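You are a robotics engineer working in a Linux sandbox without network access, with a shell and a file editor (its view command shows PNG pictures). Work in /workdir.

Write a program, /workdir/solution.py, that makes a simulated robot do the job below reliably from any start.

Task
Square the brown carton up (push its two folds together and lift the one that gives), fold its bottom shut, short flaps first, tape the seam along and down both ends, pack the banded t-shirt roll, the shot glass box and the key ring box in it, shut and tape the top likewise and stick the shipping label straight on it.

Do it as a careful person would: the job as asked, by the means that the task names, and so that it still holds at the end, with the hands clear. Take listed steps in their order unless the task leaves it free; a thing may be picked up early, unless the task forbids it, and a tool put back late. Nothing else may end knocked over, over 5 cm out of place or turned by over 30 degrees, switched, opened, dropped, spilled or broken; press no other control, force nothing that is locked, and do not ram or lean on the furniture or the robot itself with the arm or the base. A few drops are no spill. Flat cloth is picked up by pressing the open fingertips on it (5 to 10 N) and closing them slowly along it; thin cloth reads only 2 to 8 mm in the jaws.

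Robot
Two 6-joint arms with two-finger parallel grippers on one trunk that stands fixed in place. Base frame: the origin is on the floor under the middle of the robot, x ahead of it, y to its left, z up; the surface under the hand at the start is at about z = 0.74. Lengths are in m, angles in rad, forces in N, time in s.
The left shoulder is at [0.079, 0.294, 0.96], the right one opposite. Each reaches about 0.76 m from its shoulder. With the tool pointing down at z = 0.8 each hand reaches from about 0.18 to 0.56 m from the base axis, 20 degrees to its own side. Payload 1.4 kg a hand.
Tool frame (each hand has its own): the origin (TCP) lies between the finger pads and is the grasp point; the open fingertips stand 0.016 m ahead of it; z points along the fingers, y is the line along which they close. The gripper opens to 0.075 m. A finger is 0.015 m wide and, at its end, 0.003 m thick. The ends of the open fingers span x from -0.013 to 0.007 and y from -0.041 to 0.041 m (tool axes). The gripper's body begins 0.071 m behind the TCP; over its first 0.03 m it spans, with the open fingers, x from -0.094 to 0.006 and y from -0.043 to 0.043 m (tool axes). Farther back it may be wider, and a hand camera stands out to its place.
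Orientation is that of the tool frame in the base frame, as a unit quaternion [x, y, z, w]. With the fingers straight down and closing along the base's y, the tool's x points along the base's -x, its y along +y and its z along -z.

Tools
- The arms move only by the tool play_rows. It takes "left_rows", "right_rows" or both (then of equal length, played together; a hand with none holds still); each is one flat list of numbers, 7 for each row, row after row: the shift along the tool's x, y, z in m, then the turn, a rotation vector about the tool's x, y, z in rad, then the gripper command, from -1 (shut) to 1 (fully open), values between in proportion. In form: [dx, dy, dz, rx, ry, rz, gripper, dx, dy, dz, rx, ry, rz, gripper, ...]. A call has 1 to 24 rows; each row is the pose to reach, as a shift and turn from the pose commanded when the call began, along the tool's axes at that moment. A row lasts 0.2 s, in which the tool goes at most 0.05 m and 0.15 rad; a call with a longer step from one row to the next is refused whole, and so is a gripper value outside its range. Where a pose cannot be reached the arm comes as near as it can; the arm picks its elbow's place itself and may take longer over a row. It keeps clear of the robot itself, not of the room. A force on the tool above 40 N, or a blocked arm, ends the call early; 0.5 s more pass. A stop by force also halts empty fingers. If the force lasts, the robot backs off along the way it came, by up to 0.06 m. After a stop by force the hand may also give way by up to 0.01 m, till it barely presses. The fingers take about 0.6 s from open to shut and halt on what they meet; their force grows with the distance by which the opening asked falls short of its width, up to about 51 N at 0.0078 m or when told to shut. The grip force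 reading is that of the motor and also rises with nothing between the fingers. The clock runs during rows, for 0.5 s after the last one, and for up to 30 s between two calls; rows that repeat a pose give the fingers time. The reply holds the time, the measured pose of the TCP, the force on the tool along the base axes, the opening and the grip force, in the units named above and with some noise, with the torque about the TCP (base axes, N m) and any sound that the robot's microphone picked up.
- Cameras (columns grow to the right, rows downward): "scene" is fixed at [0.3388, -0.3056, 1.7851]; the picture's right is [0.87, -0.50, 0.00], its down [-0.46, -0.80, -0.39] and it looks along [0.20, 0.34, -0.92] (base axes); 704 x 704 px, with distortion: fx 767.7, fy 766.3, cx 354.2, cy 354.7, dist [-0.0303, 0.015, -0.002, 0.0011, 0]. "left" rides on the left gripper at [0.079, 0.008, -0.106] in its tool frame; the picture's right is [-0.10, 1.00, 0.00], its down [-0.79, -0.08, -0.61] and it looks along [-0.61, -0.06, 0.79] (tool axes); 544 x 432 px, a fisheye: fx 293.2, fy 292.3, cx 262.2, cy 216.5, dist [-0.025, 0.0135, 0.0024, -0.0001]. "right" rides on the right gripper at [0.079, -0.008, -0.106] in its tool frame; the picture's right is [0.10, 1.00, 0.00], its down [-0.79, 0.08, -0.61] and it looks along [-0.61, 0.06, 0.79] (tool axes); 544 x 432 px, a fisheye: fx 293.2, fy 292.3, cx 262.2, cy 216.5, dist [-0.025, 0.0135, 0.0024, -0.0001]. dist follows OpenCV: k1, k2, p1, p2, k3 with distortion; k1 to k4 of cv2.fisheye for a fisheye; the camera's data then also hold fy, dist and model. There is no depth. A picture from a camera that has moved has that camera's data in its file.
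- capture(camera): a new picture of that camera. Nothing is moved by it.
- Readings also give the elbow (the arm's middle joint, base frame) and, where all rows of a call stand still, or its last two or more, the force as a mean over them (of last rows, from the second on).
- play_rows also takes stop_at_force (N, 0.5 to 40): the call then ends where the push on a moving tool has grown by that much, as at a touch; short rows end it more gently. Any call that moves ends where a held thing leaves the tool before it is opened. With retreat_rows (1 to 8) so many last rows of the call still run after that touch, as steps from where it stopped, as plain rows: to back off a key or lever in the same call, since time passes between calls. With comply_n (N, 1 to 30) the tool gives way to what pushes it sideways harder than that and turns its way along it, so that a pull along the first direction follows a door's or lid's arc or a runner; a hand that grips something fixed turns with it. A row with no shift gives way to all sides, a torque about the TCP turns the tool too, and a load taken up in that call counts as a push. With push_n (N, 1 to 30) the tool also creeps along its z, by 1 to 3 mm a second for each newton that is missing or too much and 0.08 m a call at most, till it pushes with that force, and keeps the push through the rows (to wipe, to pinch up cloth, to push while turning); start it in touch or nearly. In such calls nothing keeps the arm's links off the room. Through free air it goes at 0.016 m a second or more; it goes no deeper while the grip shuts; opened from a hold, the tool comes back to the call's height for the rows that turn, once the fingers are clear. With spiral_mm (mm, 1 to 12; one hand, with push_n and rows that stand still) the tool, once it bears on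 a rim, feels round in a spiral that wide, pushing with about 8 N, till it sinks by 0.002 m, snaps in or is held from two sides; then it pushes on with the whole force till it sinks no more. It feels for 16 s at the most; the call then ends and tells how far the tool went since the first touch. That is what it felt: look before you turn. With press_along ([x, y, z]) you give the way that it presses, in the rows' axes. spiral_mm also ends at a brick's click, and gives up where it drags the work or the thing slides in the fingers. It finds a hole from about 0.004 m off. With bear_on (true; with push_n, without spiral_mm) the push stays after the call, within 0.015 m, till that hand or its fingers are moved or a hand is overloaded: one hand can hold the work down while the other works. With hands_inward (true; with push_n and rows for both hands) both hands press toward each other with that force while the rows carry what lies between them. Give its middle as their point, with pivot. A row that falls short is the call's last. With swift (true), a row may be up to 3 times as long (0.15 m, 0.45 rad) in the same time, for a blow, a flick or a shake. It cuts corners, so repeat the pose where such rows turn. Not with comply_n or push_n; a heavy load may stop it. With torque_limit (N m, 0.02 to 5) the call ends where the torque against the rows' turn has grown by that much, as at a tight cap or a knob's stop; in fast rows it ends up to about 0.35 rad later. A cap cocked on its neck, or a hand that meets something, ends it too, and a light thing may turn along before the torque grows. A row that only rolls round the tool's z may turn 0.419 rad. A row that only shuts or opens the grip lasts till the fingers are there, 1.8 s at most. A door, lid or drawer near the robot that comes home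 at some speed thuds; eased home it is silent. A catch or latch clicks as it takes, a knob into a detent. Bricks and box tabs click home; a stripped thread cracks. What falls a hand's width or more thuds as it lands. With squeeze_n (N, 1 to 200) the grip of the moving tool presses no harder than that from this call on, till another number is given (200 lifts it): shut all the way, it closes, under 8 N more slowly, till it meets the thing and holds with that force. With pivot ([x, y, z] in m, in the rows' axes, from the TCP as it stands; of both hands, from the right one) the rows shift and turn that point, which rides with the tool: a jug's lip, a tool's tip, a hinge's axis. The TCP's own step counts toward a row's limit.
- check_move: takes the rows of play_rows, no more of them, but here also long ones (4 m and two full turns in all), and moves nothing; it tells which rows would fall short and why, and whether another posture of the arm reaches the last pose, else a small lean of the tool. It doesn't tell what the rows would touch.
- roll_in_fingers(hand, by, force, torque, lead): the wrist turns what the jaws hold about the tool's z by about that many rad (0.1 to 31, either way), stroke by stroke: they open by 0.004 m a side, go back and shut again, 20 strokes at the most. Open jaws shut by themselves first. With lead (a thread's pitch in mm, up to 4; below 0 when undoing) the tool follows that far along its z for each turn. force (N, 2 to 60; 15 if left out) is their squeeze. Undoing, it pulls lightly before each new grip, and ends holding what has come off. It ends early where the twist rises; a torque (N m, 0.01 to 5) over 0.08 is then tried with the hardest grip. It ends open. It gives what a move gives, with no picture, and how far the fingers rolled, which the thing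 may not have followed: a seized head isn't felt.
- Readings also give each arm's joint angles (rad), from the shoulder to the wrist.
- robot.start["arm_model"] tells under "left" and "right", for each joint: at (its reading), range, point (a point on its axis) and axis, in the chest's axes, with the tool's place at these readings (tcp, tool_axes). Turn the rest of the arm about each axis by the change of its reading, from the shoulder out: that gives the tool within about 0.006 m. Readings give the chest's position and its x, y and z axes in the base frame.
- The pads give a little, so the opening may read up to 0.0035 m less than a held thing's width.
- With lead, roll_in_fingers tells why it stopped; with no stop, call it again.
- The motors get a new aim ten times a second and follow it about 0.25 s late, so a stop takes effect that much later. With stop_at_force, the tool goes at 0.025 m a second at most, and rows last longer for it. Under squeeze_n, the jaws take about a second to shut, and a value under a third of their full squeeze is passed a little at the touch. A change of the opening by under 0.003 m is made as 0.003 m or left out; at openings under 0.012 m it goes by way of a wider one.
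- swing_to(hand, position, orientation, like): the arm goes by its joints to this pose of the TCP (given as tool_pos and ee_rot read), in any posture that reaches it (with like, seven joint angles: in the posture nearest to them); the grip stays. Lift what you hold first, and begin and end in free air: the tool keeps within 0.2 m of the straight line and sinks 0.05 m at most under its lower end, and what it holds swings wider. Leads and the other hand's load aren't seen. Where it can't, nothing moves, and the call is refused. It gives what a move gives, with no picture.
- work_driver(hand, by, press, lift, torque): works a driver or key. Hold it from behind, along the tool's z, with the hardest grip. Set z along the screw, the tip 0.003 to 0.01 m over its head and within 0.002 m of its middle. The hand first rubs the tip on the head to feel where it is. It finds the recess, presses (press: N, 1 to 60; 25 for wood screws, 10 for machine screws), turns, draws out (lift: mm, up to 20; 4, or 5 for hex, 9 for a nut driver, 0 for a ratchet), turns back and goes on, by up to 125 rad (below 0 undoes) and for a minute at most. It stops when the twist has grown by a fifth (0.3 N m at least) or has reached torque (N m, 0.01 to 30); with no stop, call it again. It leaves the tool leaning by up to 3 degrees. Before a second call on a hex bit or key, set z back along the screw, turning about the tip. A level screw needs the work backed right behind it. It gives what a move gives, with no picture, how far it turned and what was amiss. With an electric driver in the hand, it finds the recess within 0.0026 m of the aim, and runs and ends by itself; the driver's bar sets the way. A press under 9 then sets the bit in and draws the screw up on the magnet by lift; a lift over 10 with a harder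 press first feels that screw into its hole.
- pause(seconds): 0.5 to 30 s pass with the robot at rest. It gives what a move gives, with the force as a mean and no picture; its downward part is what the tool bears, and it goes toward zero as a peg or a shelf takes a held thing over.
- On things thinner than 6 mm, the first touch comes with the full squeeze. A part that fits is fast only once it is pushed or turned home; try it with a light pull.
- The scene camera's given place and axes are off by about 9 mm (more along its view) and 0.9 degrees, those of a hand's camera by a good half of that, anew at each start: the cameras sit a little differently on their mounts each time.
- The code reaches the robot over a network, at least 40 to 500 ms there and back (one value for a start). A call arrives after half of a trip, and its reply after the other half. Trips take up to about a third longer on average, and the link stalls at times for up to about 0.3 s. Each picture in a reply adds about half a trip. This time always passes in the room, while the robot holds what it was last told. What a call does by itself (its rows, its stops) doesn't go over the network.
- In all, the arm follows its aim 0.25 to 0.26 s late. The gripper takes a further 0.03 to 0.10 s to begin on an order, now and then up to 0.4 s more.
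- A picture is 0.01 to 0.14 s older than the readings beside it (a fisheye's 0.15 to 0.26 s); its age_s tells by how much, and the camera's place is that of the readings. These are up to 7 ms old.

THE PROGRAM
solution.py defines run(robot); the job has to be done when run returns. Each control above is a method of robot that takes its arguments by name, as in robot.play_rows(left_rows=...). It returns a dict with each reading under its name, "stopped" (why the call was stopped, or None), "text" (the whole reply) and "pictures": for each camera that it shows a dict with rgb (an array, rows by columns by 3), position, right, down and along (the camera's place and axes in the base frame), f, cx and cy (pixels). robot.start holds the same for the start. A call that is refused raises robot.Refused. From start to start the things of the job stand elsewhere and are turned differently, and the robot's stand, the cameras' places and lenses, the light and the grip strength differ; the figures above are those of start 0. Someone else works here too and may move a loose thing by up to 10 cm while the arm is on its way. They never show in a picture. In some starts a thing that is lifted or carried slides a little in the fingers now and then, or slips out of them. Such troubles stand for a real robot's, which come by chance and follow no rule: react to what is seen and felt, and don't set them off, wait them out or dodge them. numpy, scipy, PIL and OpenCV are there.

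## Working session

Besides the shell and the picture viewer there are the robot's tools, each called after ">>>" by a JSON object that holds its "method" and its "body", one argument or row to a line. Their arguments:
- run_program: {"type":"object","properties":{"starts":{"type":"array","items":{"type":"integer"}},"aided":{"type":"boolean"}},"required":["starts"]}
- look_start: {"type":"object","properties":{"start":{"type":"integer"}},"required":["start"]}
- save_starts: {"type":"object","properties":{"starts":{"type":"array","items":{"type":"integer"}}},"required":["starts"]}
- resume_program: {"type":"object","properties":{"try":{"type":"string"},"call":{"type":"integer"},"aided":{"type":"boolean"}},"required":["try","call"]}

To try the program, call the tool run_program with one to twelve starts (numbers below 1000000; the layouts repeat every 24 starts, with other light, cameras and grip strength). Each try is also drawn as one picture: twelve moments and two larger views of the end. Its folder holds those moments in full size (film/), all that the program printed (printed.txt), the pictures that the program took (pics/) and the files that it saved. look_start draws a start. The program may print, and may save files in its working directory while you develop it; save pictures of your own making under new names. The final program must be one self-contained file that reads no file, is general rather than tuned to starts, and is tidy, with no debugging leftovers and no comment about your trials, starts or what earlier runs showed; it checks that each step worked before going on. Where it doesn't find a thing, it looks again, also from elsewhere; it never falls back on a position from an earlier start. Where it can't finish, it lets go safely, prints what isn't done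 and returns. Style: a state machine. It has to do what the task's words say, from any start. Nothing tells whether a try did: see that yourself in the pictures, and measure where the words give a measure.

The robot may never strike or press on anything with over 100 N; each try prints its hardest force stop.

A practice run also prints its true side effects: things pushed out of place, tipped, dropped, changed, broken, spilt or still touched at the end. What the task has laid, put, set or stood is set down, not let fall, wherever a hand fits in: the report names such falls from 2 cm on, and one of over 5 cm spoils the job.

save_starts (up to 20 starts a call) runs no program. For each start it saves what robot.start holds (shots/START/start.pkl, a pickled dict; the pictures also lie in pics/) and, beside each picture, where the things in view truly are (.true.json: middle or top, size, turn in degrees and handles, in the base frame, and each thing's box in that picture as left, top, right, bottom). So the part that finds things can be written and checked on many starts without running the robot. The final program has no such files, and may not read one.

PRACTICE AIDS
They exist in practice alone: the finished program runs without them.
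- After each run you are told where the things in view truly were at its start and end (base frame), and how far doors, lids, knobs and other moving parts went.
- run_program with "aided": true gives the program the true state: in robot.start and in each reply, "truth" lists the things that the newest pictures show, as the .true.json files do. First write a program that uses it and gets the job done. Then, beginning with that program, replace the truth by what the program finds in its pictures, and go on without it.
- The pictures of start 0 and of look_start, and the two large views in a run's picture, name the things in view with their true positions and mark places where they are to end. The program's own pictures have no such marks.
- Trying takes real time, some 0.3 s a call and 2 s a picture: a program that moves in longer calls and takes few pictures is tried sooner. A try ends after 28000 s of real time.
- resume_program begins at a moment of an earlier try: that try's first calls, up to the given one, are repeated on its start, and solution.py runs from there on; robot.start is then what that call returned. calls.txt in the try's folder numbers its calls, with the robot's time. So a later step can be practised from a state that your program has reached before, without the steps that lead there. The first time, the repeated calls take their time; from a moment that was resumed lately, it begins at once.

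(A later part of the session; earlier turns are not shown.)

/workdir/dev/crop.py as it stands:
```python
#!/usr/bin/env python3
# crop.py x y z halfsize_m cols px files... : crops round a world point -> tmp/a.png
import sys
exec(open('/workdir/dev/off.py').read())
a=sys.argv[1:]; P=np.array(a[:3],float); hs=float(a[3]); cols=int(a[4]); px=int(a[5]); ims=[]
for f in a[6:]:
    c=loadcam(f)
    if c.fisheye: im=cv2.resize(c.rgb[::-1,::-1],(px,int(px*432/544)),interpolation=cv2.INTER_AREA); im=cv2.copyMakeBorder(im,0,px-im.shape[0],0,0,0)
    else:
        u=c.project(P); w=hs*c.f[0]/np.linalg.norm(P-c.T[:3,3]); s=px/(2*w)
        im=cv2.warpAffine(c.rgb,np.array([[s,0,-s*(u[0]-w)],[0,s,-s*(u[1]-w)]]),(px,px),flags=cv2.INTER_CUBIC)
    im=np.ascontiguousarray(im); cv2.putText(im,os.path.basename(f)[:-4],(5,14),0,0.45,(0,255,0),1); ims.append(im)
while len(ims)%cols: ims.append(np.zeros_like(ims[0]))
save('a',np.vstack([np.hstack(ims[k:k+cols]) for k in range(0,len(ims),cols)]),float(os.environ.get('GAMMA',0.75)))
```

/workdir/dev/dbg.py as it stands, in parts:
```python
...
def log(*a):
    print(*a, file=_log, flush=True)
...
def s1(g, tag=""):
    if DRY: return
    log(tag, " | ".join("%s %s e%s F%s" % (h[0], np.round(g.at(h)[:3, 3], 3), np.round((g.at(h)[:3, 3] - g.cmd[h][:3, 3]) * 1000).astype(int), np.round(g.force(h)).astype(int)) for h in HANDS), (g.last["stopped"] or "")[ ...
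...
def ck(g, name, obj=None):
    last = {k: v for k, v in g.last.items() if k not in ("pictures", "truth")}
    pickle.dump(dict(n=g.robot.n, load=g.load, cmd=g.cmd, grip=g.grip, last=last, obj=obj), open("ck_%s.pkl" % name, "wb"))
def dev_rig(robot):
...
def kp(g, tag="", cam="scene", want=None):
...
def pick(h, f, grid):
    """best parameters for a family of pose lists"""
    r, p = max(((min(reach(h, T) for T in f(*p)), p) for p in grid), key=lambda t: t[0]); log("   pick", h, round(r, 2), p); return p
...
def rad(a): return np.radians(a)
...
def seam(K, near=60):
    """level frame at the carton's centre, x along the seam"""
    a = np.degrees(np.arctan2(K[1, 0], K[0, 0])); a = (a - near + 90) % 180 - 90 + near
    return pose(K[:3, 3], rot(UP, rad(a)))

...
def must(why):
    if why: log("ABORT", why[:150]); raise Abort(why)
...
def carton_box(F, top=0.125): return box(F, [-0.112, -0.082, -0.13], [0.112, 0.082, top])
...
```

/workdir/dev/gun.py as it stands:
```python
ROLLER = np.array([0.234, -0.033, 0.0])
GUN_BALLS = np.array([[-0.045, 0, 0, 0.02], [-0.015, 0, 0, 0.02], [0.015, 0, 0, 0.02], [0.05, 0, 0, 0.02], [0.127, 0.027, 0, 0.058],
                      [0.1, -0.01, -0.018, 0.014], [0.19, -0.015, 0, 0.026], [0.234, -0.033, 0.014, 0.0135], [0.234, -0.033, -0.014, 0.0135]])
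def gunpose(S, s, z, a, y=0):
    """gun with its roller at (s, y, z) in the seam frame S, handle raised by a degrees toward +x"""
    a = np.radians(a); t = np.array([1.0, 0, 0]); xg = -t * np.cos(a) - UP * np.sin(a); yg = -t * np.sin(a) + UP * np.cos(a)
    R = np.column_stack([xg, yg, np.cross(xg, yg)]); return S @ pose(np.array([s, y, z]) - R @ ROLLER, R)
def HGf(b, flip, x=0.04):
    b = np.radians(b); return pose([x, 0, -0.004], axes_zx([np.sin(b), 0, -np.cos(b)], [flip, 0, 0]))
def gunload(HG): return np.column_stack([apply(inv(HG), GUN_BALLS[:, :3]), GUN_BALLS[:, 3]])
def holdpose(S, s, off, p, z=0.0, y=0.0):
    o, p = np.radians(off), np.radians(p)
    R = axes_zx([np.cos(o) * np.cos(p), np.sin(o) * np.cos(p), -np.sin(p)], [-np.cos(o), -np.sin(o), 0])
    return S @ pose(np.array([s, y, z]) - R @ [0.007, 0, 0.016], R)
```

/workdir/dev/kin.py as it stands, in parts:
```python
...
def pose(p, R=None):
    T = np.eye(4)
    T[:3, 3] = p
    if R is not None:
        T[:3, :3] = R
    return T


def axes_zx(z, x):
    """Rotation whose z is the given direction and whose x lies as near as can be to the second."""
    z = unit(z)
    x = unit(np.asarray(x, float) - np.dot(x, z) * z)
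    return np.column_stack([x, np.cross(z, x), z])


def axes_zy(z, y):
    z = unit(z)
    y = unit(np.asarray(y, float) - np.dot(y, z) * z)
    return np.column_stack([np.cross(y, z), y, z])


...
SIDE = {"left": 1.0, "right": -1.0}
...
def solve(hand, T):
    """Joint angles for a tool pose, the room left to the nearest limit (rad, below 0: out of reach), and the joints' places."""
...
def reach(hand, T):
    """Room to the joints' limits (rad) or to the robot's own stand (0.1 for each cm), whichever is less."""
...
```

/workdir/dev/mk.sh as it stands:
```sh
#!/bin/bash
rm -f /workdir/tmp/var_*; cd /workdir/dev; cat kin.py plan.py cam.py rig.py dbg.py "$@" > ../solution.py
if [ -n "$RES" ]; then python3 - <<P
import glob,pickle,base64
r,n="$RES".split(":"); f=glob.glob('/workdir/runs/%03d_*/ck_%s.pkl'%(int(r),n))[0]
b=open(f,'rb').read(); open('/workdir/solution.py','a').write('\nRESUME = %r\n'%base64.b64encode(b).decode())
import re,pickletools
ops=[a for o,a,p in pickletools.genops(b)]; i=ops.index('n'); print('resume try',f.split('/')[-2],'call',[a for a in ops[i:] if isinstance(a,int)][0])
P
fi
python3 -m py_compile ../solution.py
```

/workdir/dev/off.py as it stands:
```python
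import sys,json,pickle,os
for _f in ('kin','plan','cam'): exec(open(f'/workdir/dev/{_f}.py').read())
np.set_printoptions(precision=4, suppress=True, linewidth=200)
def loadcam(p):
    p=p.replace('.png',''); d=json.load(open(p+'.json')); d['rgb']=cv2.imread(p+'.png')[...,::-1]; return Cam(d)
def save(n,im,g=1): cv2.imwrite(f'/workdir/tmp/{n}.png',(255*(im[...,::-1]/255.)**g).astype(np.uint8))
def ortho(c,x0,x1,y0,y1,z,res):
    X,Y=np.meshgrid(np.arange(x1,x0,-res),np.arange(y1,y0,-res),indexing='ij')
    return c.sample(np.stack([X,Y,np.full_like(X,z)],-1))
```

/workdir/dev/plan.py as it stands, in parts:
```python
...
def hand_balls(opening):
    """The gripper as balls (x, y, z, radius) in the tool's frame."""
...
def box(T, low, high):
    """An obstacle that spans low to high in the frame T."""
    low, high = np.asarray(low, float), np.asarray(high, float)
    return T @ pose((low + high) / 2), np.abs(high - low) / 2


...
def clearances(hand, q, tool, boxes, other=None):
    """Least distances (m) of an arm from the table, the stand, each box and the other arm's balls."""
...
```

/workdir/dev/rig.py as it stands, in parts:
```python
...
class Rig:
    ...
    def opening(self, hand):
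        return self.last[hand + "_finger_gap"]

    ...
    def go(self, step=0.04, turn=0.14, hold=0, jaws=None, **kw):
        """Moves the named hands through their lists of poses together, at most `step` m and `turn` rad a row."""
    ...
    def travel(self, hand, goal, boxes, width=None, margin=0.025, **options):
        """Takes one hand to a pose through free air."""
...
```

>>> {"method": "resume_program", "body": {
  "try": "037_start14",
  "call": 128,
  "aided": true
}}

```text
start 14: the program ran to its end; ended at 290 s after 29 calls; force stops 0; side effects: carton front bottom is still touched; picture: runs/040_start14/film.png
truly, at the start (base frame, m): banded t-shirt roll middle [0.453, 0.375, 0.76], turned 15.0 degrees; brown carton inside top [0.418, 0.173, 0.818], turned -88.0 degrees; shot glass box middle [0.525, -0.192, 0.762], turned -73.0 degrees; key ring box middle [0.381, -0.274, 0.753], turned 40.0 degrees; shipping label middle [0.641, -0.197, 0.815], turned -86.0 degrees; brown carton left bottom flap middle [0.377, 0.202, 0.748], turned to 0.0 degrees (shut 90.0, open 0.0); brown carton front bottom flap middle [0.374, 0.172, 0.742], turned to 0.0 degrees (shut 90.0, open 0.0); brown carton left wall middle [0.462, 0.205, 0.748], turned to 2.0 degrees (shut 90.0, open 0.0); silicone wrap middle [0.472, -0.398, 0.772], turned -90.0 degrees; silicone wrap middle [0.472, -0.315, 0.772], turned -90.0 degrees; brown carton back bottom flap middle [0.38, 0.022, 0.751], turned to 0.0 degrees (shut 90.0, open 0.0); brown carton left top flap middle [0.547, 0.208, 0.748], turned to 0.0 degrees (shut 90.0, open 0.0); brown carton front top flap middle [0.552, 0.178, 0.742], turned to 0.0 degrees (shut 90.0, open 0.0); brown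 carton right bottom flap middle [0.385, -0.008, 0.744], turned to -0.0 degrees (shut 90.0, open 0.0); brown carton back wall middle [0.468, 0.025, 0.751], turned to 178.0 degrees (shut 90.0, open 0.0); silicone wrap middle [0.555, -0.398, 0.772], turned -90.0 degrees
truly, at the end (base frame, m): brown carton middle [0.299, 0.155, 0.798], turned -155.0 degrees; banded t-shirt roll middle [0.27, 0.389, 0.76], turned 0.0 degrees; brown carton inside top [0.298, 0.158, 0.886], turned -155.0 degrees; shot glass box middle [0.253, -0.342, 0.762], turned -179.0 degrees; key ring box middle [0.248, -0.418, 0.753], turned 1.0 degrees; shipping label middle [0.641, -0.197, 0.815], turned -86.0 degrees; brown carton back top flap middle [0.358, 0.017, 0.891], turned to -0.0 degrees (shut 90.0, open 0.0); brown carton left top flap middle [0.441, 0.099, 0.826], turned to 0.0 degrees (shut 90.0, open 0.0); brown carton back wall middle [0.325, 0.088, 0.933], turned to 92.4 degrees (shut 90.0, open 0.0); brown carton back bottom flap middle [0.291, 0.159, 0.974], turned to 1.1 degrees (shut 90.0, open 0.0); brown carton left bottom flap middle [0.353, 0.202, 0.893], turned to 67.0 degrees (shut 90.0, open 0.0); brown carton left wall middle [0.409, 0.167, 0.865], turned to 87.6 degrees (shut 90.0, open 0.0); brown carton front bottom flap middle [0.266, 0.226, 0.84], turned to 1.1 degrees (shut 90.0, open 0.0); brown carton front top flap middle [0.333, 0.084, 0.758], turned to 2.9 degrees (shut 90.0, open 0.0); brown carton right bottom flap middle [0.225, 0.139, 0.895], turned to 69.6 degrees (shut 90.0, open 0.0); brown carton right top flap middle [0.247, 0.008, 0.825], turned to -0.0 degrees (shut 90.0, open 0.0)
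truly, parts that move: brown carton left bottom flap turns from 90 (shut) to 0 (open) degrees: 0 at the start, 0 to 68.1 on the way, 67 at the end; brown carton front bottom flap turns from 90 (shut) to 0 (open) degrees: 0 at the start, -1.1 to 6.9 on the way, 1.1 at the end; brown carton left wall turns from 90 (shut) to 0 (open) degrees: 2 at the start, 2 to 89.8 on the way, 87.6 at the end; brown carton back bottom flap turns from 90 (shut) to 0 (open) degrees: 0 at the start, -1.4 to 7.6 on the way, 1.1 at the end; brown carton left top flap turns from 90 (shut) to 0 (open) degrees: 0 at the start, 0 to 0 on the way, 0 at the end; brown carton front top flap turns from 90 (shut) to 0 (open) degrees: 0 at the start, -2.4 to 9.9 on the way, 2.9 at the end; brown carton right bottom flap turns from 90 (shut) to 0 (open) degrees: -0 at the start, -0 to 70.2 on the way, 69.6 at the end; brown carton back wall turns from 90 (shut) to 0 (open) degrees: 178 at the start, 90.2 to 178 on the way, 92.4 at the end
```

```bash
cd /workdir && dev/show; python3 dev/crop.py 0.4 0 0.9 0.25 4 400 $(ls $(dev/last)pics/*scene.png | tail -8)
```

```text
/workdir/runs/040_start14/
   pick right 0.46 (30, 1, -0.04)
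turned #136 t=250 backwall=93 leftB=67 leftwall=87 rightB=70 rightwall=87 | c [ 0.398 -0.001  0.866] x [ 0.91  0.42 -0.  ] z [ 0. -0. -1.]
   pick left 0.97 (0.8, 0.3, 90.0)
   pick right 0.65 (0.8, 0.6, 225.0)
apart 0.02817136147297776
40 l [0.362 0.077 0.961] e[-6 22 -9] F[-4  5 -2] | r [ 0.437 -0.077  0.974] e[ 19 -16   4] F[ 4 -5  2] 
 #141 t=265 backB=7 backwall=90 frontB=7 leftB=68 leftwall=90 rightB=70 rightwall=90 | c [ 0.401 -0.006  0.866] x [ 0.88  0.48 -0.  ] z [-0. -0. -1.]
90 l [0.368 0.069 0.932] e[-11  38  -1] F[-7 10  8] | r [ 0.466 -0.068  0.964] e[ 58 -32  31] F[  5 -12   7] 
 #143 t=268 backB=8 backwall=90 frontB=7 leftB=68 leftwall=90 rightB=70 rightwall=90 | c [ 0.419 -0.009  0.866] x [0.79 0.61 0.  ] z [ 0.  0. -1.]
130 l [0.376 0.064 0.915] e[-2 29 14] F[-9  9 15] | r [ 0.484 -0.067  0.961] e[ 76 -27  62] F[  4 -12  12] 
 #145 t=271 backB=8 backT=3 backwall=90 frontB=6 frontT=-2 leftB=68 leftwall=90 rightB=70 rightwall=90 | c [ 0.43  -0.013  0.866] x [0.75 0.67 0.  ] z [-0.  0. -1.]
off #147 t=275 backB=4 backwall=91 frontB=4 leftB=68 leftwall=89 rightB=70 rightwall=89 | c [ 0.386 -0.011  0.869] x [ 0.86  0.52 -0.  ] z [ 0.02 -0.03 -1.  ]
0.02 l [0.301 0.3   0.982] e[1 0 2] F[-1 -1 -1] | r [0.431 0.016 0.97 ] e[ 2  7 13] F[4 3 6] 
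 #151 t=284 backwall=91 frontT=10 leftB=67 leftwall=89 rightB=70 rightwall=89 | c [0.342 0.058 0.882] x [0.88 0.47 0.  ] z [ 0.2  -0.37 -0.9 ]
0 l [0.301 0.3   0.982] e[1 0 2] F[ 0  0 -1] | r [0.429 0.016 0.948] e[ 0  6 11] F[2 0 3] 
 #153 t=286 backwall=92 leftB=67 leftwall=88 rightB=70 rightwall=88 | c [0.322 0.089 0.883] x [0.89 0.47 0.01] z [ 0.32 -0.6  -0.73]
-0.015 l [0.301 0.3   0.982] e[1 0 2] F[-1  0  0] | r [0.428 0.014 0.928] e[-1  5  5] F[1 0 1] 
 #155 t=288 backwall=92 frontT=3 leftB=67 leftwall=88 rightB=70 | c [0.312 0.122 0.865] x [0.91 0.42 0.01] z [ 0.38 -0.8  -0.47]
-0.03 l [0.301 0.3   0.982] e[1 0 2] F[ 0 -1 -1] | r [0.429 0.012 0.911] e[-1  3  4] F[1 2 1] 
 #157 t=290 backwall=92 frontT=3 leftB=67 leftwall=88 rightB=70 | c [0.312 0.122 0.865] x [0.91 0.42 0.01] z [ 0.38 -0.8  -0.47]
157 289.9 s capture
```

View /workdir/tmp/a.png

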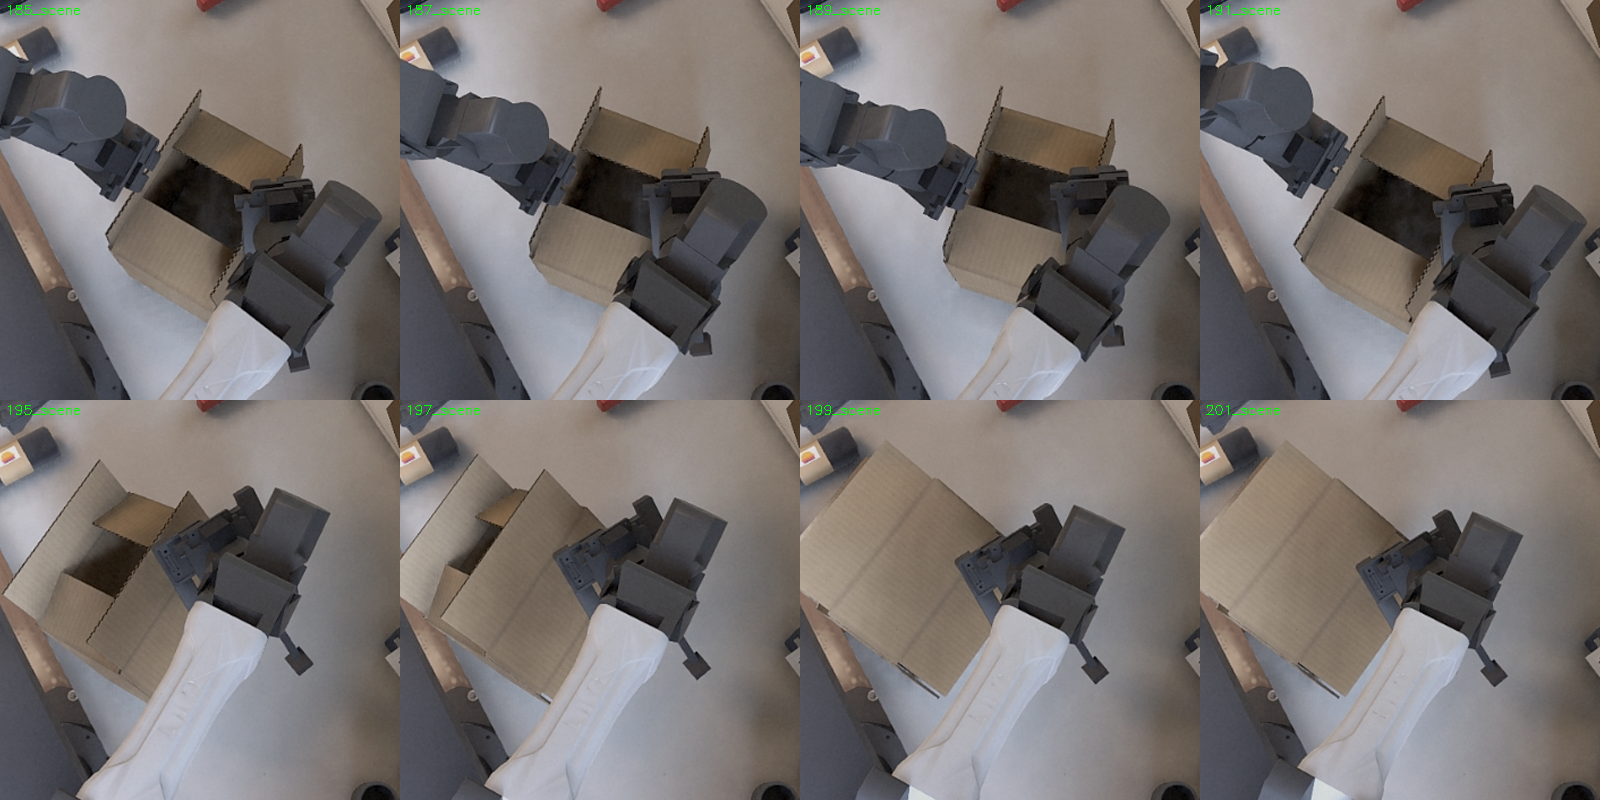

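```bash
cd /workdir && cat > dev/e24.py <<'E'
def run(robot):
    g = dev_rig(robot); F = g.obj
    must(g.travel("right", pose([0.3, -0.3, 1.0], axes_zx([0.3, 0, -1], [-1, 0, 0])), [carton_box(F)]))
    for h, e in (("left", 1), ("right", -1)):
        def P(lean, s, w, z, clear=0.01): return F @ pose([e * (0.105 + clear - w / 2), 0, 0.047 + z + 0.016], axes_zy([0, -SIDE[h] * np.sin(rad(lean)), -np.cos(rad(lean))], [s, 0, 0]))
        p = pick(h, lambda *p: [P(*p, 0.066, 0.06), P(*p, 0.066, -0.04)], itertools.product((0, 10, 20), (1, -1)))
        must(g.travel(h, P(*p, 0.066, 0.06), [carton_box(F, 0.075), box(F, [-0.11, 0.075, 0], [0.11, 0.08, 0.125]), box(F, [-0.11, -0.075, 0], [0.11, -0.08, 0.125])], 0.066))
        for w in ((0.04, 0.025, 0.012) if e > 0 else (0.033, 0.018, 0.0)):
            must(g.go(**{h: [P(*p, 0.066, 0.02), P(*p, 0.066, -0.04)]}, jaws={h: 0.066}, step=0.012)); s1(g, "in"); kp(g)
            g.go(**{h: P(*p, w, -0.045, 0.005)}, jaws={h: w}, step=0.005, hold=4); s1(g, w); log(g.opening(h)); kp(g)
            g.go(**{h: P(*p, 0.066, -0.04)}, jaws={h: 0.066}, step=0.005); g.go(**{h: P(*p, 0.066, 0.06)}, step=0.02); F = seam(kp(g, "    rest"), 25)
        must(g.travel(h, pose([0.3, 0.3 * SIDE[h], 1.0], axes_zx([0.3, 0, -1], [-1, 0, 0])), [carton_box(F)]))
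    F = seam(kp(g, "end"), 25); ck(g, "over", F)
E
RES=40:turned dev/mk.sh gun.py e24.py; dev/dry
```

```text
resume try 040_start14 call 136
   pick left 0.03 (20, 1)
0.04
0.025
0.012000000000000002
   pick right 0.27 (20, 1)
0.033
0.018
0.0
```

```bash
cd /workdir && python3 - <<'E'
s=open('/workdir/dev/e24.py').read()
s=s.replace("-0.04)","-0.022)").replace("-0.045,","-0.024,").replace("w / 2), 0, 0.047","w / 2), -0.005 * SIDE[h], 0.047").replace("(0.04, 0.025, 0.012)","(0.033, 0.02, 0.012)").replace("(0.033, 0.018, 0.0)","(0.026, 0.016, 0.0)")
s=s.replace("        must(g.travel(h, P(","""        LONG = [box(F, [-0.105, 0.075 * k, 0], [0.105, 0.079 * k, 0.125]) for k in (1, -1)]
        log(clearances(h, solve(h, P(*p, 0.04, -0.024))[0], hand_balls(0.04), LONG))
        must(g.travel(h, P(""")
open('/workdir/dev/e24.py','w').write(s)
E
RES=40:turned dev/mk.sh gun.py e24.py; dev/dry
```

```text
resume try 040_start14 call 136
   pick left -0.05 (20, 1)
[ 0.1507  0.2803  0.3418  0.3232 -0.0034  0.0089]
!!REACH left -0.05 [ 0.5611  1.0188  0.2402  1.5863  1.3836 -0.5474] [0.4748 0.0293 0.9893]
0.033
!!REACH left -0.05 [ 0.5611  1.0188  0.2402  1.5863  1.3836 -0.5474] [0.4748 0.0293 0.9893]
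0.02
!!REACH left -0.05 [ 0.5611  1.0188  0.2402  1.5863  1.3836 -0.5474] [0.4748 0.0293 0.9893]
0.012000000000000002
!!REACH left -0.05 [ 0.5611  1.0188  0.2402  1.5863  1.3836 -0.5474] [0.4748 0.0293 0.9893]
!!REACH left -0.0 [ 0.5026  0.8897  0.4164  1.5397  1.4031 -0.4904] [0.4763 0.0628 1.006 ]
   pick right 0.27 (20, 1)
[ 0.1486  0.133   0.2023  0.222   0.0241 -0.0386]
0.026
0.016000000000000004
0.0
```

```bash
cd /workdir && cat >> dev/dbg.py <<'E'
def choose(h, f, grid, boxes=(), w=0.075, load=np.zeros((0, 4))):
    tool = np.vstack([hand_balls(w), load])
    def score(p):
        P = f(*p); r = min(reach(h, T) for T in P)
        c = clearances(h, np.array([solve(h, T)[0] for T in P]), tool, list(boxes))[:, 4:].min() if boxes and r > -0.2 else 1
        return min(r, 15 * c), r, c
    sc, p = max(((score(p), p) for p in grid), key=lambda t: t[0]); log("   choose", h, np.round(sc, 3), p); return p
def long_flaps(F): return [box(F, [-0.105, 0.075 * k, 0], [0.105, 0.079 * k, 0.125]) for k in (1, -1)]
def rest(h): return pose([0.3, 0.3 * SIDE[h], 1.0], axes_zx([0.3, 0, -1], [-1, 0, 0]))
E
cat > dev/e24.py <<'E'
def run(robot):
    g = dev_rig(robot); F = g.obj
    must(g.travel("right", rest("right"), [carton_box(F)]))
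    for h, e in (("left", -1), ("left", 1)):
        def P(lean, s, y, w, z, clear=0.01): return F @ pose([e * (0.105 + clear - w / 2), y, 0.047 + z + 0.016], axes_zy([0, -SIDE[h] * np.sin(rad(lean)), -np.cos(rad(lean))], [s, 0, 0]))
        p = choose(h, lambda *p: [P(*p, 0.066, 0.045), P(*p, 0.066, -0.024)], itertools.product((0, 10, 15, 20, 25, 30), (1, -1), (-0.04, -0.02, 0, 0.02)), long_flaps(F), 0.06)
        must(g.travel(h, P(*p, 0.066, 0.045), [carton_box(F, 0.075)] + long_flaps(F), 0.066))
        for w in ((0.033, 0.02, 0.012) if e < 0 else (0.026, 0.016, 0.0)):
            must(g.go(**{h: [P(*p, 0.066, 0.02), P(*p, 0.066, -0.024)]}, jaws={h: 0.066}, step=0.012)); s1(g, "in"); kp(g)
            g.go(**{h: P(*p, w, -0.026, 0.005)}, jaws={h: w}, step=0.005, hold=4); s1(g, w); log(g.opening(h)); kp(g)
            g.go(**{h: P(*p, 0.066, -0.022)}, jaws={h: 0.066}, step=0.005); g.go(**{h: P(*p, 0.066, 0.045)}, step=0.02); F = seam(kp(g, "    rest"), 25)
    must(g.travel(h, rest(h), [carton_box(F, 0.075)] + long_flaps(F)))
    F = seam(kp(g, "end"), 25); ck(g, "over", F)
E
RES=40:turned dev/mk.sh gun.py e24.py; dev/dry
```

```text
resume try 040_start14 call 136
   choose left [0.092 0.24  0.006] (10, 1, 0.02)
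0.033
0.02
0.012000000000000002
   choose left [0.081 0.415 0.005] (25, 1, 0.02)
0.026
0.016000000000000004
0.0
```

>>> {"method": "resume_program", "body": {
  "try": "040_start14",
  "call": 136,
  "aided": true
}}

```text
start 14: the program ran to its end; ended at 325 s after 47 calls; force stops 0; side effects: none; picture: runs/041_start14/film.png
truly, at the start (base frame, m): banded t-shirt roll middle [0.453, 0.375, 0.76], turned 15.0 degrees; brown carton inside top [0.418, 0.173, 0.818], turned -88.0 degrees; shot glass box middle [0.525, -0.192, 0.762], turned -73.0 degrees; key ring box middle [0.381, -0.274, 0.753], turned 40.0 degrees; shipping label middle [0.641, -0.197, 0.815], turned -86.0 degrees; brown carton left bottom flap middle [0.377, 0.202, 0.748], turned to 0.0 degrees (shut 90.0, open 0.0); brown carton front bottom flap middle [0.374, 0.172, 0.742], turned to 0.0 degrees (shut 90.0, open 0.0); brown carton left wall middle [0.462, 0.205, 0.748], turned to 2.0 degrees (shut 90.0, open 0.0); silicone wrap middle [0.472, -0.398, 0.772], turned -90.0 degrees; silicone wrap middle [0.472, -0.315, 0.772], turned -90.0 degrees; brown carton back bottom flap middle [0.38, 0.022, 0.751], turned to 0.0 degrees (shut 90.0, open 0.0); brown carton left top flap middle [0.547, 0.208, 0.748], turned to 0.0 degrees (shut 90.0, open 0.0); brown carton front top flap middle [0.552, 0.178, 0.742], turned to 0.0 degrees (shut 90.0, open 0.0); brown carton right bottom flap middle [0.385, -0.008, 0.744], turned to -0.0 degrees (shut 90.0, open 0.0); brown carton back wall middle [0.468, 0.025, 0.751], turned to 178.0 degrees (shut 90.0, open 0.0); silicone wrap middle [0.555, -0.398, 0.772], turned -90.0 degrees
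truly, at the end (base frame, m): brown carton middle [0.3, 0.016, 0.866], turned -145.0 degrees; banded t-shirt roll middle [0.27, 0.389, 0.76], turned 0.0 degrees; brown carton inside top [0.343, -0.047, 0.911], turned -145.0 degrees; shot glass box middle [0.253, -0.342, 0.762], turned -179.0 degrees; key ring box middle [0.248, -0.418, 0.753], turned 1.0 degrees; shipping label middle [0.641, -0.197, 0.815], turned -86.0 degrees; brown carton back bottom flap middle [0.382, -0.114, 0.955], turned to -0.0 degrees (shut 90.0, open 0.0); brown carton right bottom flap middle [0.285, -0.089, 0.916], turned to 85.6 degrees (shut 90.0, open 0.0); brown carton right wall middle [0.253, -0.11, 0.866], turned to 87.4 degrees (shut 90.0, open 0.0); brown carton back wall middle [0.382, -0.114, 0.866], turned to 92.6 degrees (shut 90.0, open 0.0); brown carton front bottom flap middle [0.299, 0.017, 0.955], turned to -1.0 degrees (shut 90.0, open 0.0); silicone wrap middle [0.472, -0.315, 0.772], turned -90.0 degrees; brown carton right top flap middle [0.253, -0.11, 0.782], turned to -0.0 degrees (shut 90.0, open 0.0); brown carton back top flap middle [0.381, -0.114, 0.778], turned to 0.8 degrees (shut 90.0, open 0.0); silicone wrap middle [0.472, -0.398, 0.772], turned -90.0 degrees; brown carton left bottom flap middle [0.397, -0.008, 0.923], turned to 75.6 degrees (shut 90.0, open 0.0)
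truly, parts that move: brown carton left bottom flap turns from 90 (shut) to 0 (open) degrees: 0 at the start, 0 to 132.3 on the way, 75.6 at the end; brown carton front bottom flap turns from 90 (shut) to 0 (open) degrees: 0 at the start, -1.1 to 0 on the way, -1 at the end; brown carton left wall turns from 90 (shut) to 0 (open) degrees: 2 at the start, 2 to 87.6 on the way, 87.4 at the end; brown carton back bottom flap turns from 90 (shut) to 0 (open) degrees: 0 at the start, -1.4 to 0.2 on the way, -0 at the end; brown carton left top flap turns from 90 (shut) to 0 (open) degrees: 0 at the start, 0 to 0 on the way, 0 at the end; brown carton front top flap turns from 90 (shut) to 0 (open) degrees: 0 at the start, -1 to 0.6 on the way, 0.1 at the end; brown carton right bottom flap turns from 90 (shut) to 0 (open) degrees: -0 at the start, -0 to 153.9 on the way, 85.6 at the end; brown carton back wall turns from 90 (shut) to 0 (open) degrees: 178 at the start, 92.4 to 178 on the way, 92.6 at the end
```

```bash
cd /workdir && dev/show | sed 's/| r \[.*//'; python3 dev/crop.py 0.4 0 0.9 0.22 4 400 $(ls $(dev/last)pics/*scene.png | sed -n '2,4p;10p;11,13p;$p')
```

```text
/workdir/runs/041_start14/
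   choose left [0.092 0.24  0.006] (10, 1, 0.02)
in l [ 0.32  -0.016  0.913] e[5 1 8] F[ 1 -2  4] 
 #140 t=259 backwall=92 leftB=67 leftwall=88 rightB=108 rightwall=88 | c [ 0.399 -0.001  0.866] x [ 0.91  0.42 -0.  ] z [-0. -0. -1.]
0.033 l [ 0.316 -0.019  0.911] e[11  3  8] F[2 0 3] 
0.033
 #142 t=262 backwall=93 leftB=67 leftwall=87 rightB=121 rightwall=87 | c [0.4   0.004 0.867] x [0.89 0.46 0.01] z [ 0.01  0.   -1.  ]
    rest #145 t=266 backwall=93 leftB=67 leftwall=87 rightB=70 rightwall=87 | c [0.403 0.005 0.866] x [ 0.89  0.46 -0.  ] z [ 0. -0. -1.]
in l [ 0.324 -0.015  0.915] e[ 3 -1 10] F[ 0 -1  4] 
 #147 t=269 backwall=93 leftB=67 leftwall=87 rightB=106 rightwall=87 | c [0.404 0.005 0.866] x [ 0.89  0.46 -0.  ] z [-0. -0. -1.]
   >> stopped in row 4 (left hand): the held thing left the tool; the commanded pose is now the measured one
0.02 l [ 0.319 -0.02   0.914] e[0 0 0] F[-2  1  0] 
0.0187
 #149 t=272 backwall=93 leftB=67 leftwall=87 rightB=134 rightwall=87 | c [0.406 0.01  0.867] x [ 0.87  0.5  -0.  ] z [-0. -0. -1.]
    rest #152 t=276 backwall=93 leftB=67 leftwall=87 rightB=76 rightwall=87 | c [0.405 0.01  0.866] x [ 0.87  0.5  -0.  ] z [-0. -0. -1.]
in l [ 0.325 -0.015  0.914] e[ 1 -2  9] F[ 2 -3  4] 
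 #154 t=279 backwall=93 leftB=67 leftwall=87 rightB=110 rightwall=87 | c [0.406 0.01  0.866] x [ 0.87  0.49 -0.  ] z [-0. -0. -1.]
   >> stopped in row 4 (left hand): the held thing left the tool; the commanded pose is now the measured one
0.012 l [ 0.319 -0.02   0.912] e[0 0 0] F[ 0 -1 -1] 
0.0115
 #156 t=281 backwall=93 leftB=67 leftwall=87 rightB=154 rightwall=87 | c [0.407 0.015 0.866] x [ 0.84  0.54 -0.  ] z [-0. -0. -1.]
    rest #159 t=285 backwall=93 leftB=67 leftwall=87 rightB=100 rightwall=87 | c [0.406 0.015 0.866] x [ 0.85  0.53 -0.  ] z [-0. -0. -1.]
   choose left [0.081 0.481 0.005] (25, 1, 0.02)
in l [0.471 0.069 0.92 ] e[ 7 -6 15] F[ 2 -1  8] 
 #162 t=290 backT=6 backwall=93 leftB=97 leftwall=87 rightB=87 rightwall=87 | c [0.413 0.012 0.869] x [ 0.85  0.53 -0.02] z [-0.02 -0.01 -1.  ]
0.026 l [0.481 0.075 0.922] e[ 4 -9 19] F[-2  0  4] 
0.0265
 #164 t=294 backT=2 backwall=92 leftB=98 leftwall=88 rightB=86 rightwall=88 | c [0.406 0.007 0.868] x [ 0.85  0.52 -0.02] z [-0.01 -0.01 -1.  ]
    rest #167 t=298 backwall=93 leftB=68 leftwall=87 rightB=86 rightwall=87 | c [0.394 0.001 0.866] x [0.85 0.53 0.  ] z [-0.  0. -1.]
in l [0.453 0.062 0.913] e[0 0 8] F[ 4 -1  4] 
 #169 t=301 backwall=92 leftB=104 leftwall=88 rightB=86 rightwall=88 | c [0.394 0.001 0.866] x [0.85 0.53 0.  ] z [ 0.  0. -1.]
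0.016 l [0.462 0.065 0.913] e[-7 -8 10] F[-4  0  2] 
0.0168
 #171 t=304 backwall=93 leftB=132 leftwall=87 rightB=86 rightwall=87 | c [ 0.383 -0.012  0.869] x [ 0.84  0.54 -0.03] z [-0.02 -0.01 -1.  ]
    rest #174 t=309 backwall=93 leftB=76 leftwall=87 rightB=86 rightwall=87 | c [ 0.379 -0.014  0.866] x [0.84 0.54 0.  ] z [ 0.  0. -1.]
in l [0.447 0.041 0.92 ] e[10 -6 15] F[ 4 -2  7] 
 #176 t=312 backT=8 backwall=93 leftB=98 leftwall=87 rightB=86 rightwall=87 | c [ 0.389 -0.019  0.87 ] x [ 0.84  0.54 -0.04] z [-0.04 -0.01 -1.  ]
0.0 l [0.471 0.053 0.924] e[11 -9 21] F[-2  2  4] 
0.0
 #178 t=315 backT=2 backwall=93 leftB=83 leftwall=87 rightB=86 rightwall=87 | c [ 0.384 -0.025  0.875] x [ 0.85  0.52 -0.09] z [-0.08 -0.04 -1.  ]
    rest #181 t=320 backwall=93 leftB=76 leftwall=87 rightB=86 rightwall=87 | c [ 0.341 -0.049  0.866] x [0.83 0.56 0.  ] z [ 0.  0. -1.]
end #183 t=324 backwall=93 leftB=76 rightB=86 rightwall=87 | c [ 0.341 -0.05   0.866] x [ 0.83  0.55 -0.  ] z [-0.   -0.01 -1.  ]
183 324.3 s capture
```

View /workdir/tmp/a.png

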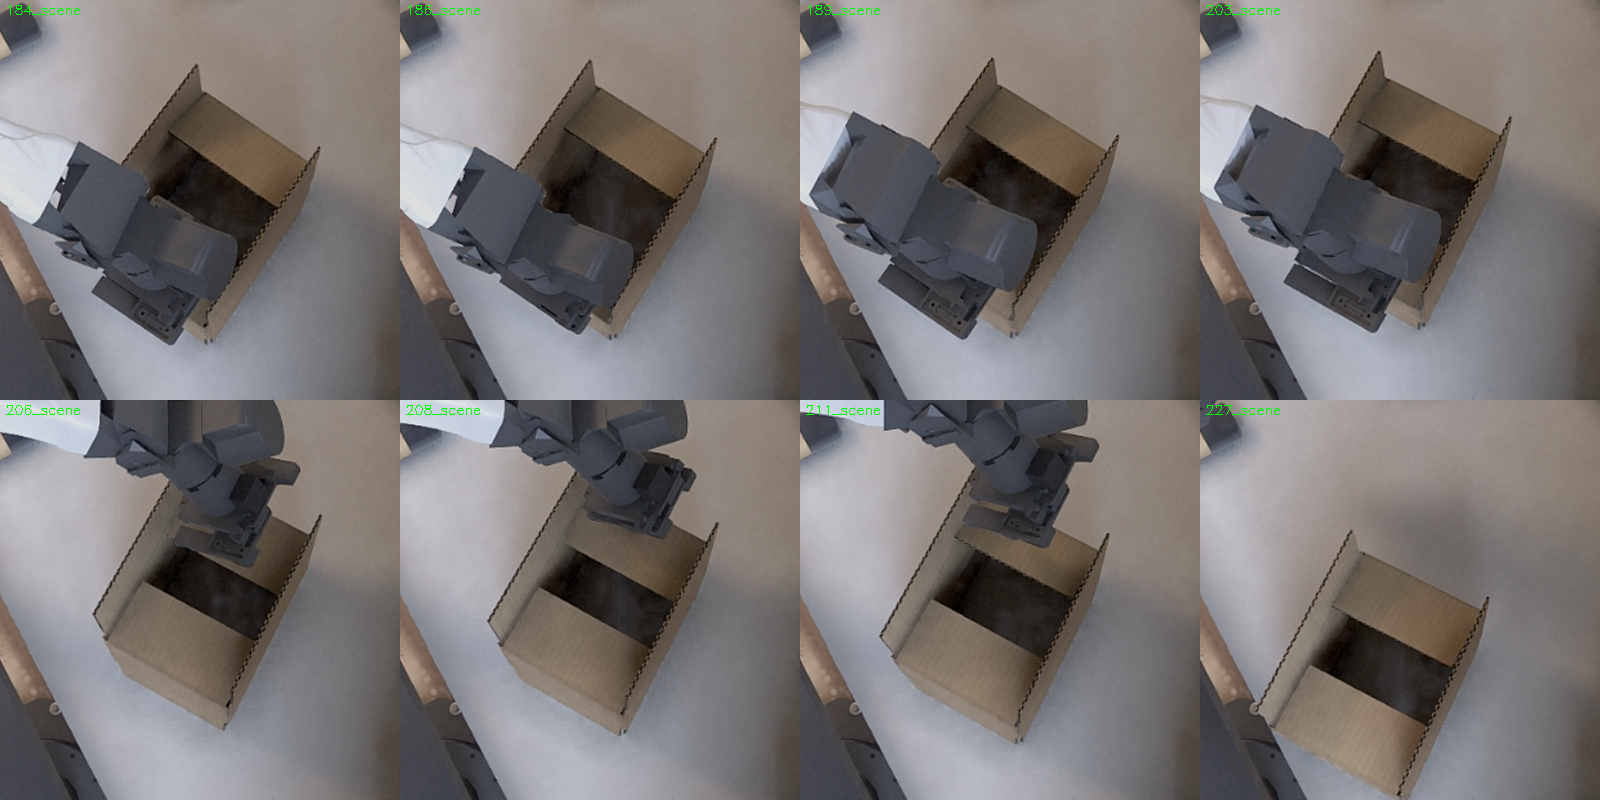

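```bash
cd /workdir; for r in 033 034 035 036; do echo == $r; cut -c1-200 runs/${r}*/log.txt | tail -16; done
```

```text
== 033
0.0026
shut #64 t=137 backB=-9 backwall=97 leftwall=83 rightwall=83 | c [0.503 0.031 0.824] x [0.01 1.   0.02] z [ 1.   -0.01 -0.07]
lift #66 t=139 backwall=97 leftwall=83 rightwall=83 | c [0.478 0.032 0.863] x [0.02 1.   0.04] z [ 0.94 -0.   -0.34]
hang l [0.429 0.031 0.988] e[-3  1 -6] F[-2  0 -2] | r [ 0.298 -0.3    0.951] e[-2  0  1] F[0 0 0] 
 #68 t=144 backB=-2 backwall=98 leftwall=82 rightwall=82 | c [0.346 0.026 0.874] x [ 0.04  1.   -0.  ] z [-0.01 -0.   -1.  ]
down l [0.435 0.03  0.979] e[ 4  0 18] F[ 5 -2 11] | r [ 0.298 -0.3    0.951] e[-2  0  1] F[-1  0  0] 
 #70 t=146 backB=2 backT=2 backwall=98 leftwall=82 rightwall=82 | c [0.355 0.026 0.87 ] x [ 0.03  1.   -0.01] z [-0.05 -0.01 -1.  ]
stands #73 t=150 backT=2 backwall=98 leftwall=82 rightwall=82 | c [0.348 0.026 0.866] x [ 0.03  1.   -0.  ] z [-0.01 -0.   -1.  ]
pre l [0.352 0.176 0.974] e[-1  2 -1] F[4 0 2] | r [ 0.341 -0.122  0.976] e[-2  0  2] F[3 0 3] 
45 l [0.35  0.116 0.97 ] e[0 6 1] F[1 3 3] | r [ 0.346 -0.063  0.969] e[ 1 -4  1] F[-2 -3  1] 
 #76 t=158 backB=-3 backwall=136 frontB=-3 leftB=6 leftwall=44 rightB=6 rightwall=44 | c [0.332 0.025 0.866] x [-0.29  0.96 -0.03] z [-0.02 -0.04 -1.  ]
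90 l [0.353 0.091 0.947] e[ 3  4 17] F[-2  6  8] | r [ 0.357 -0.036  0.943] e[11 -1 13] F[ 3 -2  6] 
 #78 t=161 backB=-7 backwall=162 frontB=-6 leftB=7 leftwall=18 rightB=7 rightwall=18 | c [0.349 0.02  0.867] x [-0.29  0.96 -0.06] z [-0.06 -0.09 -0.99]
135 l [0.354 0.088 0.92 ] e[ 4 -8 29] F[-3  6 13] | r [ 0.369 -0.034  0.92 ] e[24 11 30] F[-2 -4  9] 
 #80 t=165 backB=-13 backT=-2 backwall=168 frontB=-12 frontT=-6 leftB=12 leftwall=12 rightB=7 rightwall=12 | c [0.359 0.032 0.867] x [-0.13  0.99  0.05] z [ 0.09  0.06 -0.99]
off #82 t=168 backwall=142 leftwall=38 rightwall=38 | c [0.348 0.029 0.87 ] x [-0.57  0.82 -0.  ] z [ 0.03  0.01 -1.  ]
== 034
   >> left hand out of reach, approached as far as the arm can: row 5 (row 5: joint 4 at its end (1 is at the shoulder); short by 0.007 m and 0.052 rad)
(-0.02, 0.04) l [0.363 0.22  0.988] e[-2  4 19] F[ 2  0 12] | r [ 0.302 -0.297  0.998] e[ 2  3 -2] F[ 0  0 -1] 
     #95 t=181 backwall=96 leftB=3 leftwall=84 rightB=22 rightwall=84 | c [0.358 0.089 0.866] x [0.07 1.   0.  ] z [-0.  0. -1.]
(-0.005, 0.03) l [0.362 0.206 0.983] e[-1  5 24] F[ 0  0 12] | r [ 0.302 -0.297  0.998] e[ 2  3 -2] F[1 0 0] 
     #97 t=183 backwall=96 leftB=16 leftwall=84 rightB=22 rightwall=84 | c [0.358 0.089 0.866] x [0.07 1.   0.  ] z [-0.  0. -1.]
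(0.015, 0.028) l [0.36  0.187 0.97 ] e[ 0  6 13] F[-1  1  6] | r [ 0.302 -0.297  0.998] e[ 2  3 -2] F[1 1 0] 
     #99 t=185 backwall=96 leftB=35 leftwall=84 rightB=22 rightwall=84 | c [0.359 0.089 0.866] x [ 0.06  1.   -0.  ] z [ 0. -0. -1.]
(0.04, 0.015) l [0.36  0.161 0.951] e[3 4 7] F[1 0 4] | r [ 0.302 -0.297  0.998] e[ 2  3 -2] F[1 1 0] 
     #101 t=188 backwall=96 leftB=31 leftwall=84 rightB=22 rightwall=84 | c [0.359 0.042 0.866] x [-0.02  1.   -0.  ] z [ 0. -0. -1.]
(0.042, -0.005) l [0.358 0.155 0.937] e[ 2  1 13] F[2 3 8] | r [ 0.302 -0.297  0.998] e[ 2  3 -2] F[1 1 1] 
     #103 t=190 backwall=97 frontB=-3 leftB=42 leftwall=83 rightB=22 rightwall=83 | c [0.359 0.041 0.866] x [-0.01  1.    0.  ] z [ 0.  0. -1.]
(0.042, -0.035) l [0.358 0.156 0.929] e[ 1  2 35] F[ 3 -1 21] | r [ 0.302 -0.297  0.998] e[ 2  3 -2] F[0 0 0] 
     #105 t=192 backwall=97 frontB=-3 leftB=44 leftwall=83 rightB=22 rightwall=83 | c [0.358 0.037 0.866] x [-0.01  1.   -0.  ] z [ 0. -0. -1.]
!!REACH left -0.17 [ 0.1555  0.222   1.2166  1.703   1.5708 -1.5459] [0.375  0.2951 1.069 ]
   >> left hand out of reach, approached as far as the arm can: row 4 (row 4: joint 4 at its end (1 is at the shoulder); short by 0.031 m and 0.0 rad)
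off #107 t=195 backwall=96 leftB=22 leftwall=84 rightB=22 rightwall=84 | c [0.354 0.021 0.866] x [-0.05  1.    0.  ] z [-0.  0. -1.]
== 035
pre l [0.351 0.175 0.972] e[-2  1  0] F[-4  1 -2] | r [ 0.341 -0.123  0.974] e[-2  0  3] F[1 0 1] 
20 l [0.349 0.141 0.973] e[-3  6 -3] F[0 3 2] | r [ 0.342 -0.09   0.972] e[-2 -5 -5] F[-1 -3  0] 
 #76 t=157 backwall=106 leftB=5 leftwall=74 rightB=6 rightwall=74 | c [0.332 0.022 0.866] x [-0.15  0.99 -0.01] z [ 0.   -0.01 -1.  ]
50 l [0.35  0.114 0.963] e[-1  5  0] F[2 2 2] | r [ 0.347 -0.063  0.964] e[ 2 -4  2] F[-2 -5  3] 
 #78 t=160 backB=-2 backwall=136 frontB=-3 leftB=6 leftwall=44 rightB=6 rightwall=44 | c [0.31  0.021 0.866] x [-0.49  0.87 -0.03] z [-0.01 -0.04 -1.  ]
90 l [0.349 0.096 0.938] e[-1  6  7] F[1 5 7] | r [ 0.37  -0.049  0.944] e[ 24 -10  13] F[ 3 -6  6] 
 #80 t=163 backB=-5 backwall=152 frontB=-8 frontT=-3 leftB=10 leftwall=28 rightB=7 rightwall=28 | c [0.317 0.027 0.866] x [-0.51  0.86  0.  ] z [ 0.  0. -1.]
120 l [0.35  0.089 0.929] e[ 0 -2 25] F[ 1  6 12] | r [ 0.373 -0.048  0.927] e[27 -9 23] F[ 3 -7 10] 
 #82 t=166 backB=-6 backT=-2 backwall=156 frontB=-14 frontT=-5 leftB=15 leftwall=24 rightB=7 rightwall=24 | c [0.318 0.027 0.866] x [-0.52  0.85 -0.  ] z [ 0.  0. -1.]
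off #84 t=168 backB=-4 backwall=145 frontB=-5 leftB=8 leftwall=35 rightB=6 rightwall=35 | c [0.317 0.03  0.877] x [-0.57  0.82 -0.04] z [ 0.1   0.01 -1.  ]
150 l [0.352 0.084 0.925] e[  1 -21  41] F[ 0  3 18] | r [ 0.377 -0.043  0.92 ] e[32 11 37] F[ 6 -4 13] 
 #86 t=173 backB=-2 backwall=163 frontB=-27 frontT=2 leftB=10 leftwall=17 rightB=3 rightwall=17 | c [0.327 0.034 0.867] x [-0.48  0.88  0.04] z [ 0.05  0.07 -1.  ]
off #88 t=177 backB=-2 backwall=149 frontB=-12 leftB=7 leftwall=31 rightB=4 rightwall=31 | c [0.317 0.036 0.877] x [-0.53  0.85 -0.01] z [ 0.1   0.05 -0.99]
== 036
 #108 t=195 backwall=96 leftB=22 leftwall=84 rightB=22 rightwall=84 | c [0.354 0.021 0.866] x [-0.05  1.   -0.  ] z [-0. -0. -1.]
pre l [0.346 0.15  0.978] e[-1  1  0] F[3 0 3] | r [ 0.362 -0.105  0.98 ] e[1 2 1] F[1 0 2] 
50 l [0.346 0.112 0.965] e[-3  8  2] F[1 3 3] | r [ 0.357 -0.068  0.967] e[-2 -5  4] F[ 0 -2  3] 
 #111 t=202 backB=-2 backwall=96 frontB=-2 leftB=38 leftwall=84 rightB=37 rightwall=84 | c [0.353 0.02  0.866] x [-0.12  0.99  0.  ] z [-0.  0. -1.]
90 l [0.351 0.097 0.941] e[ 0 12 11] F[0 6 7] | r [ 0.356 -0.049  0.944] e[-2 -6 13] F[ 1 -4  7] 
 #113 t=205 backB=-2 backwall=93 frontB=-2 leftB=73 leftwall=87 rightB=73 rightwall=87 | c [0.355 0.024 0.866] x [-0.14  0.99  0.  ] z [-0.  0. -1.]
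120 l [0.358 0.08  0.914] e[ 7 -6 11] F[0 0 3] | r [ 0.364 -0.036  0.92 ] e[ 6  9 16] F[0 0 6] 
 #115 t=208 backwall=93 leftB=103 leftwall=87 rightB=106 rightwall=87 | c [0.355 0.024 0.866] x [-0.14  0.99 -0.  ] z [ 0. -0. -1.]
off #117 t=210 backwall=93 leftB=60 leftwall=87 rightB=61 rightwall=87 | c [0.354 0.024 0.866] x [-0.14  0.99  0.  ] z [-0.  0. -1.]
150 l [0.355 0.089 0.894] e[  5 -12  10] F[ 3 -4  3] | r [ 0.361 -0.043  0.896] e[ 2 16 12] F[0 2 4] 
 #119 t=216 backwall=93 leftB=125 leftwall=87 rightB=130 rightwall=87 | c [0.355 0.023 0.866] x [-0.14  0.99 -0.  ] z [ 0. -0. -1.]
off #121 t=219 backwall=93 leftB=68 leftwall=87 rightB=70 rightwall=87 | c [0.354 0.024 0.866] x [-0.14  0.99  0.  ] z [-0.  0. -1.]
```

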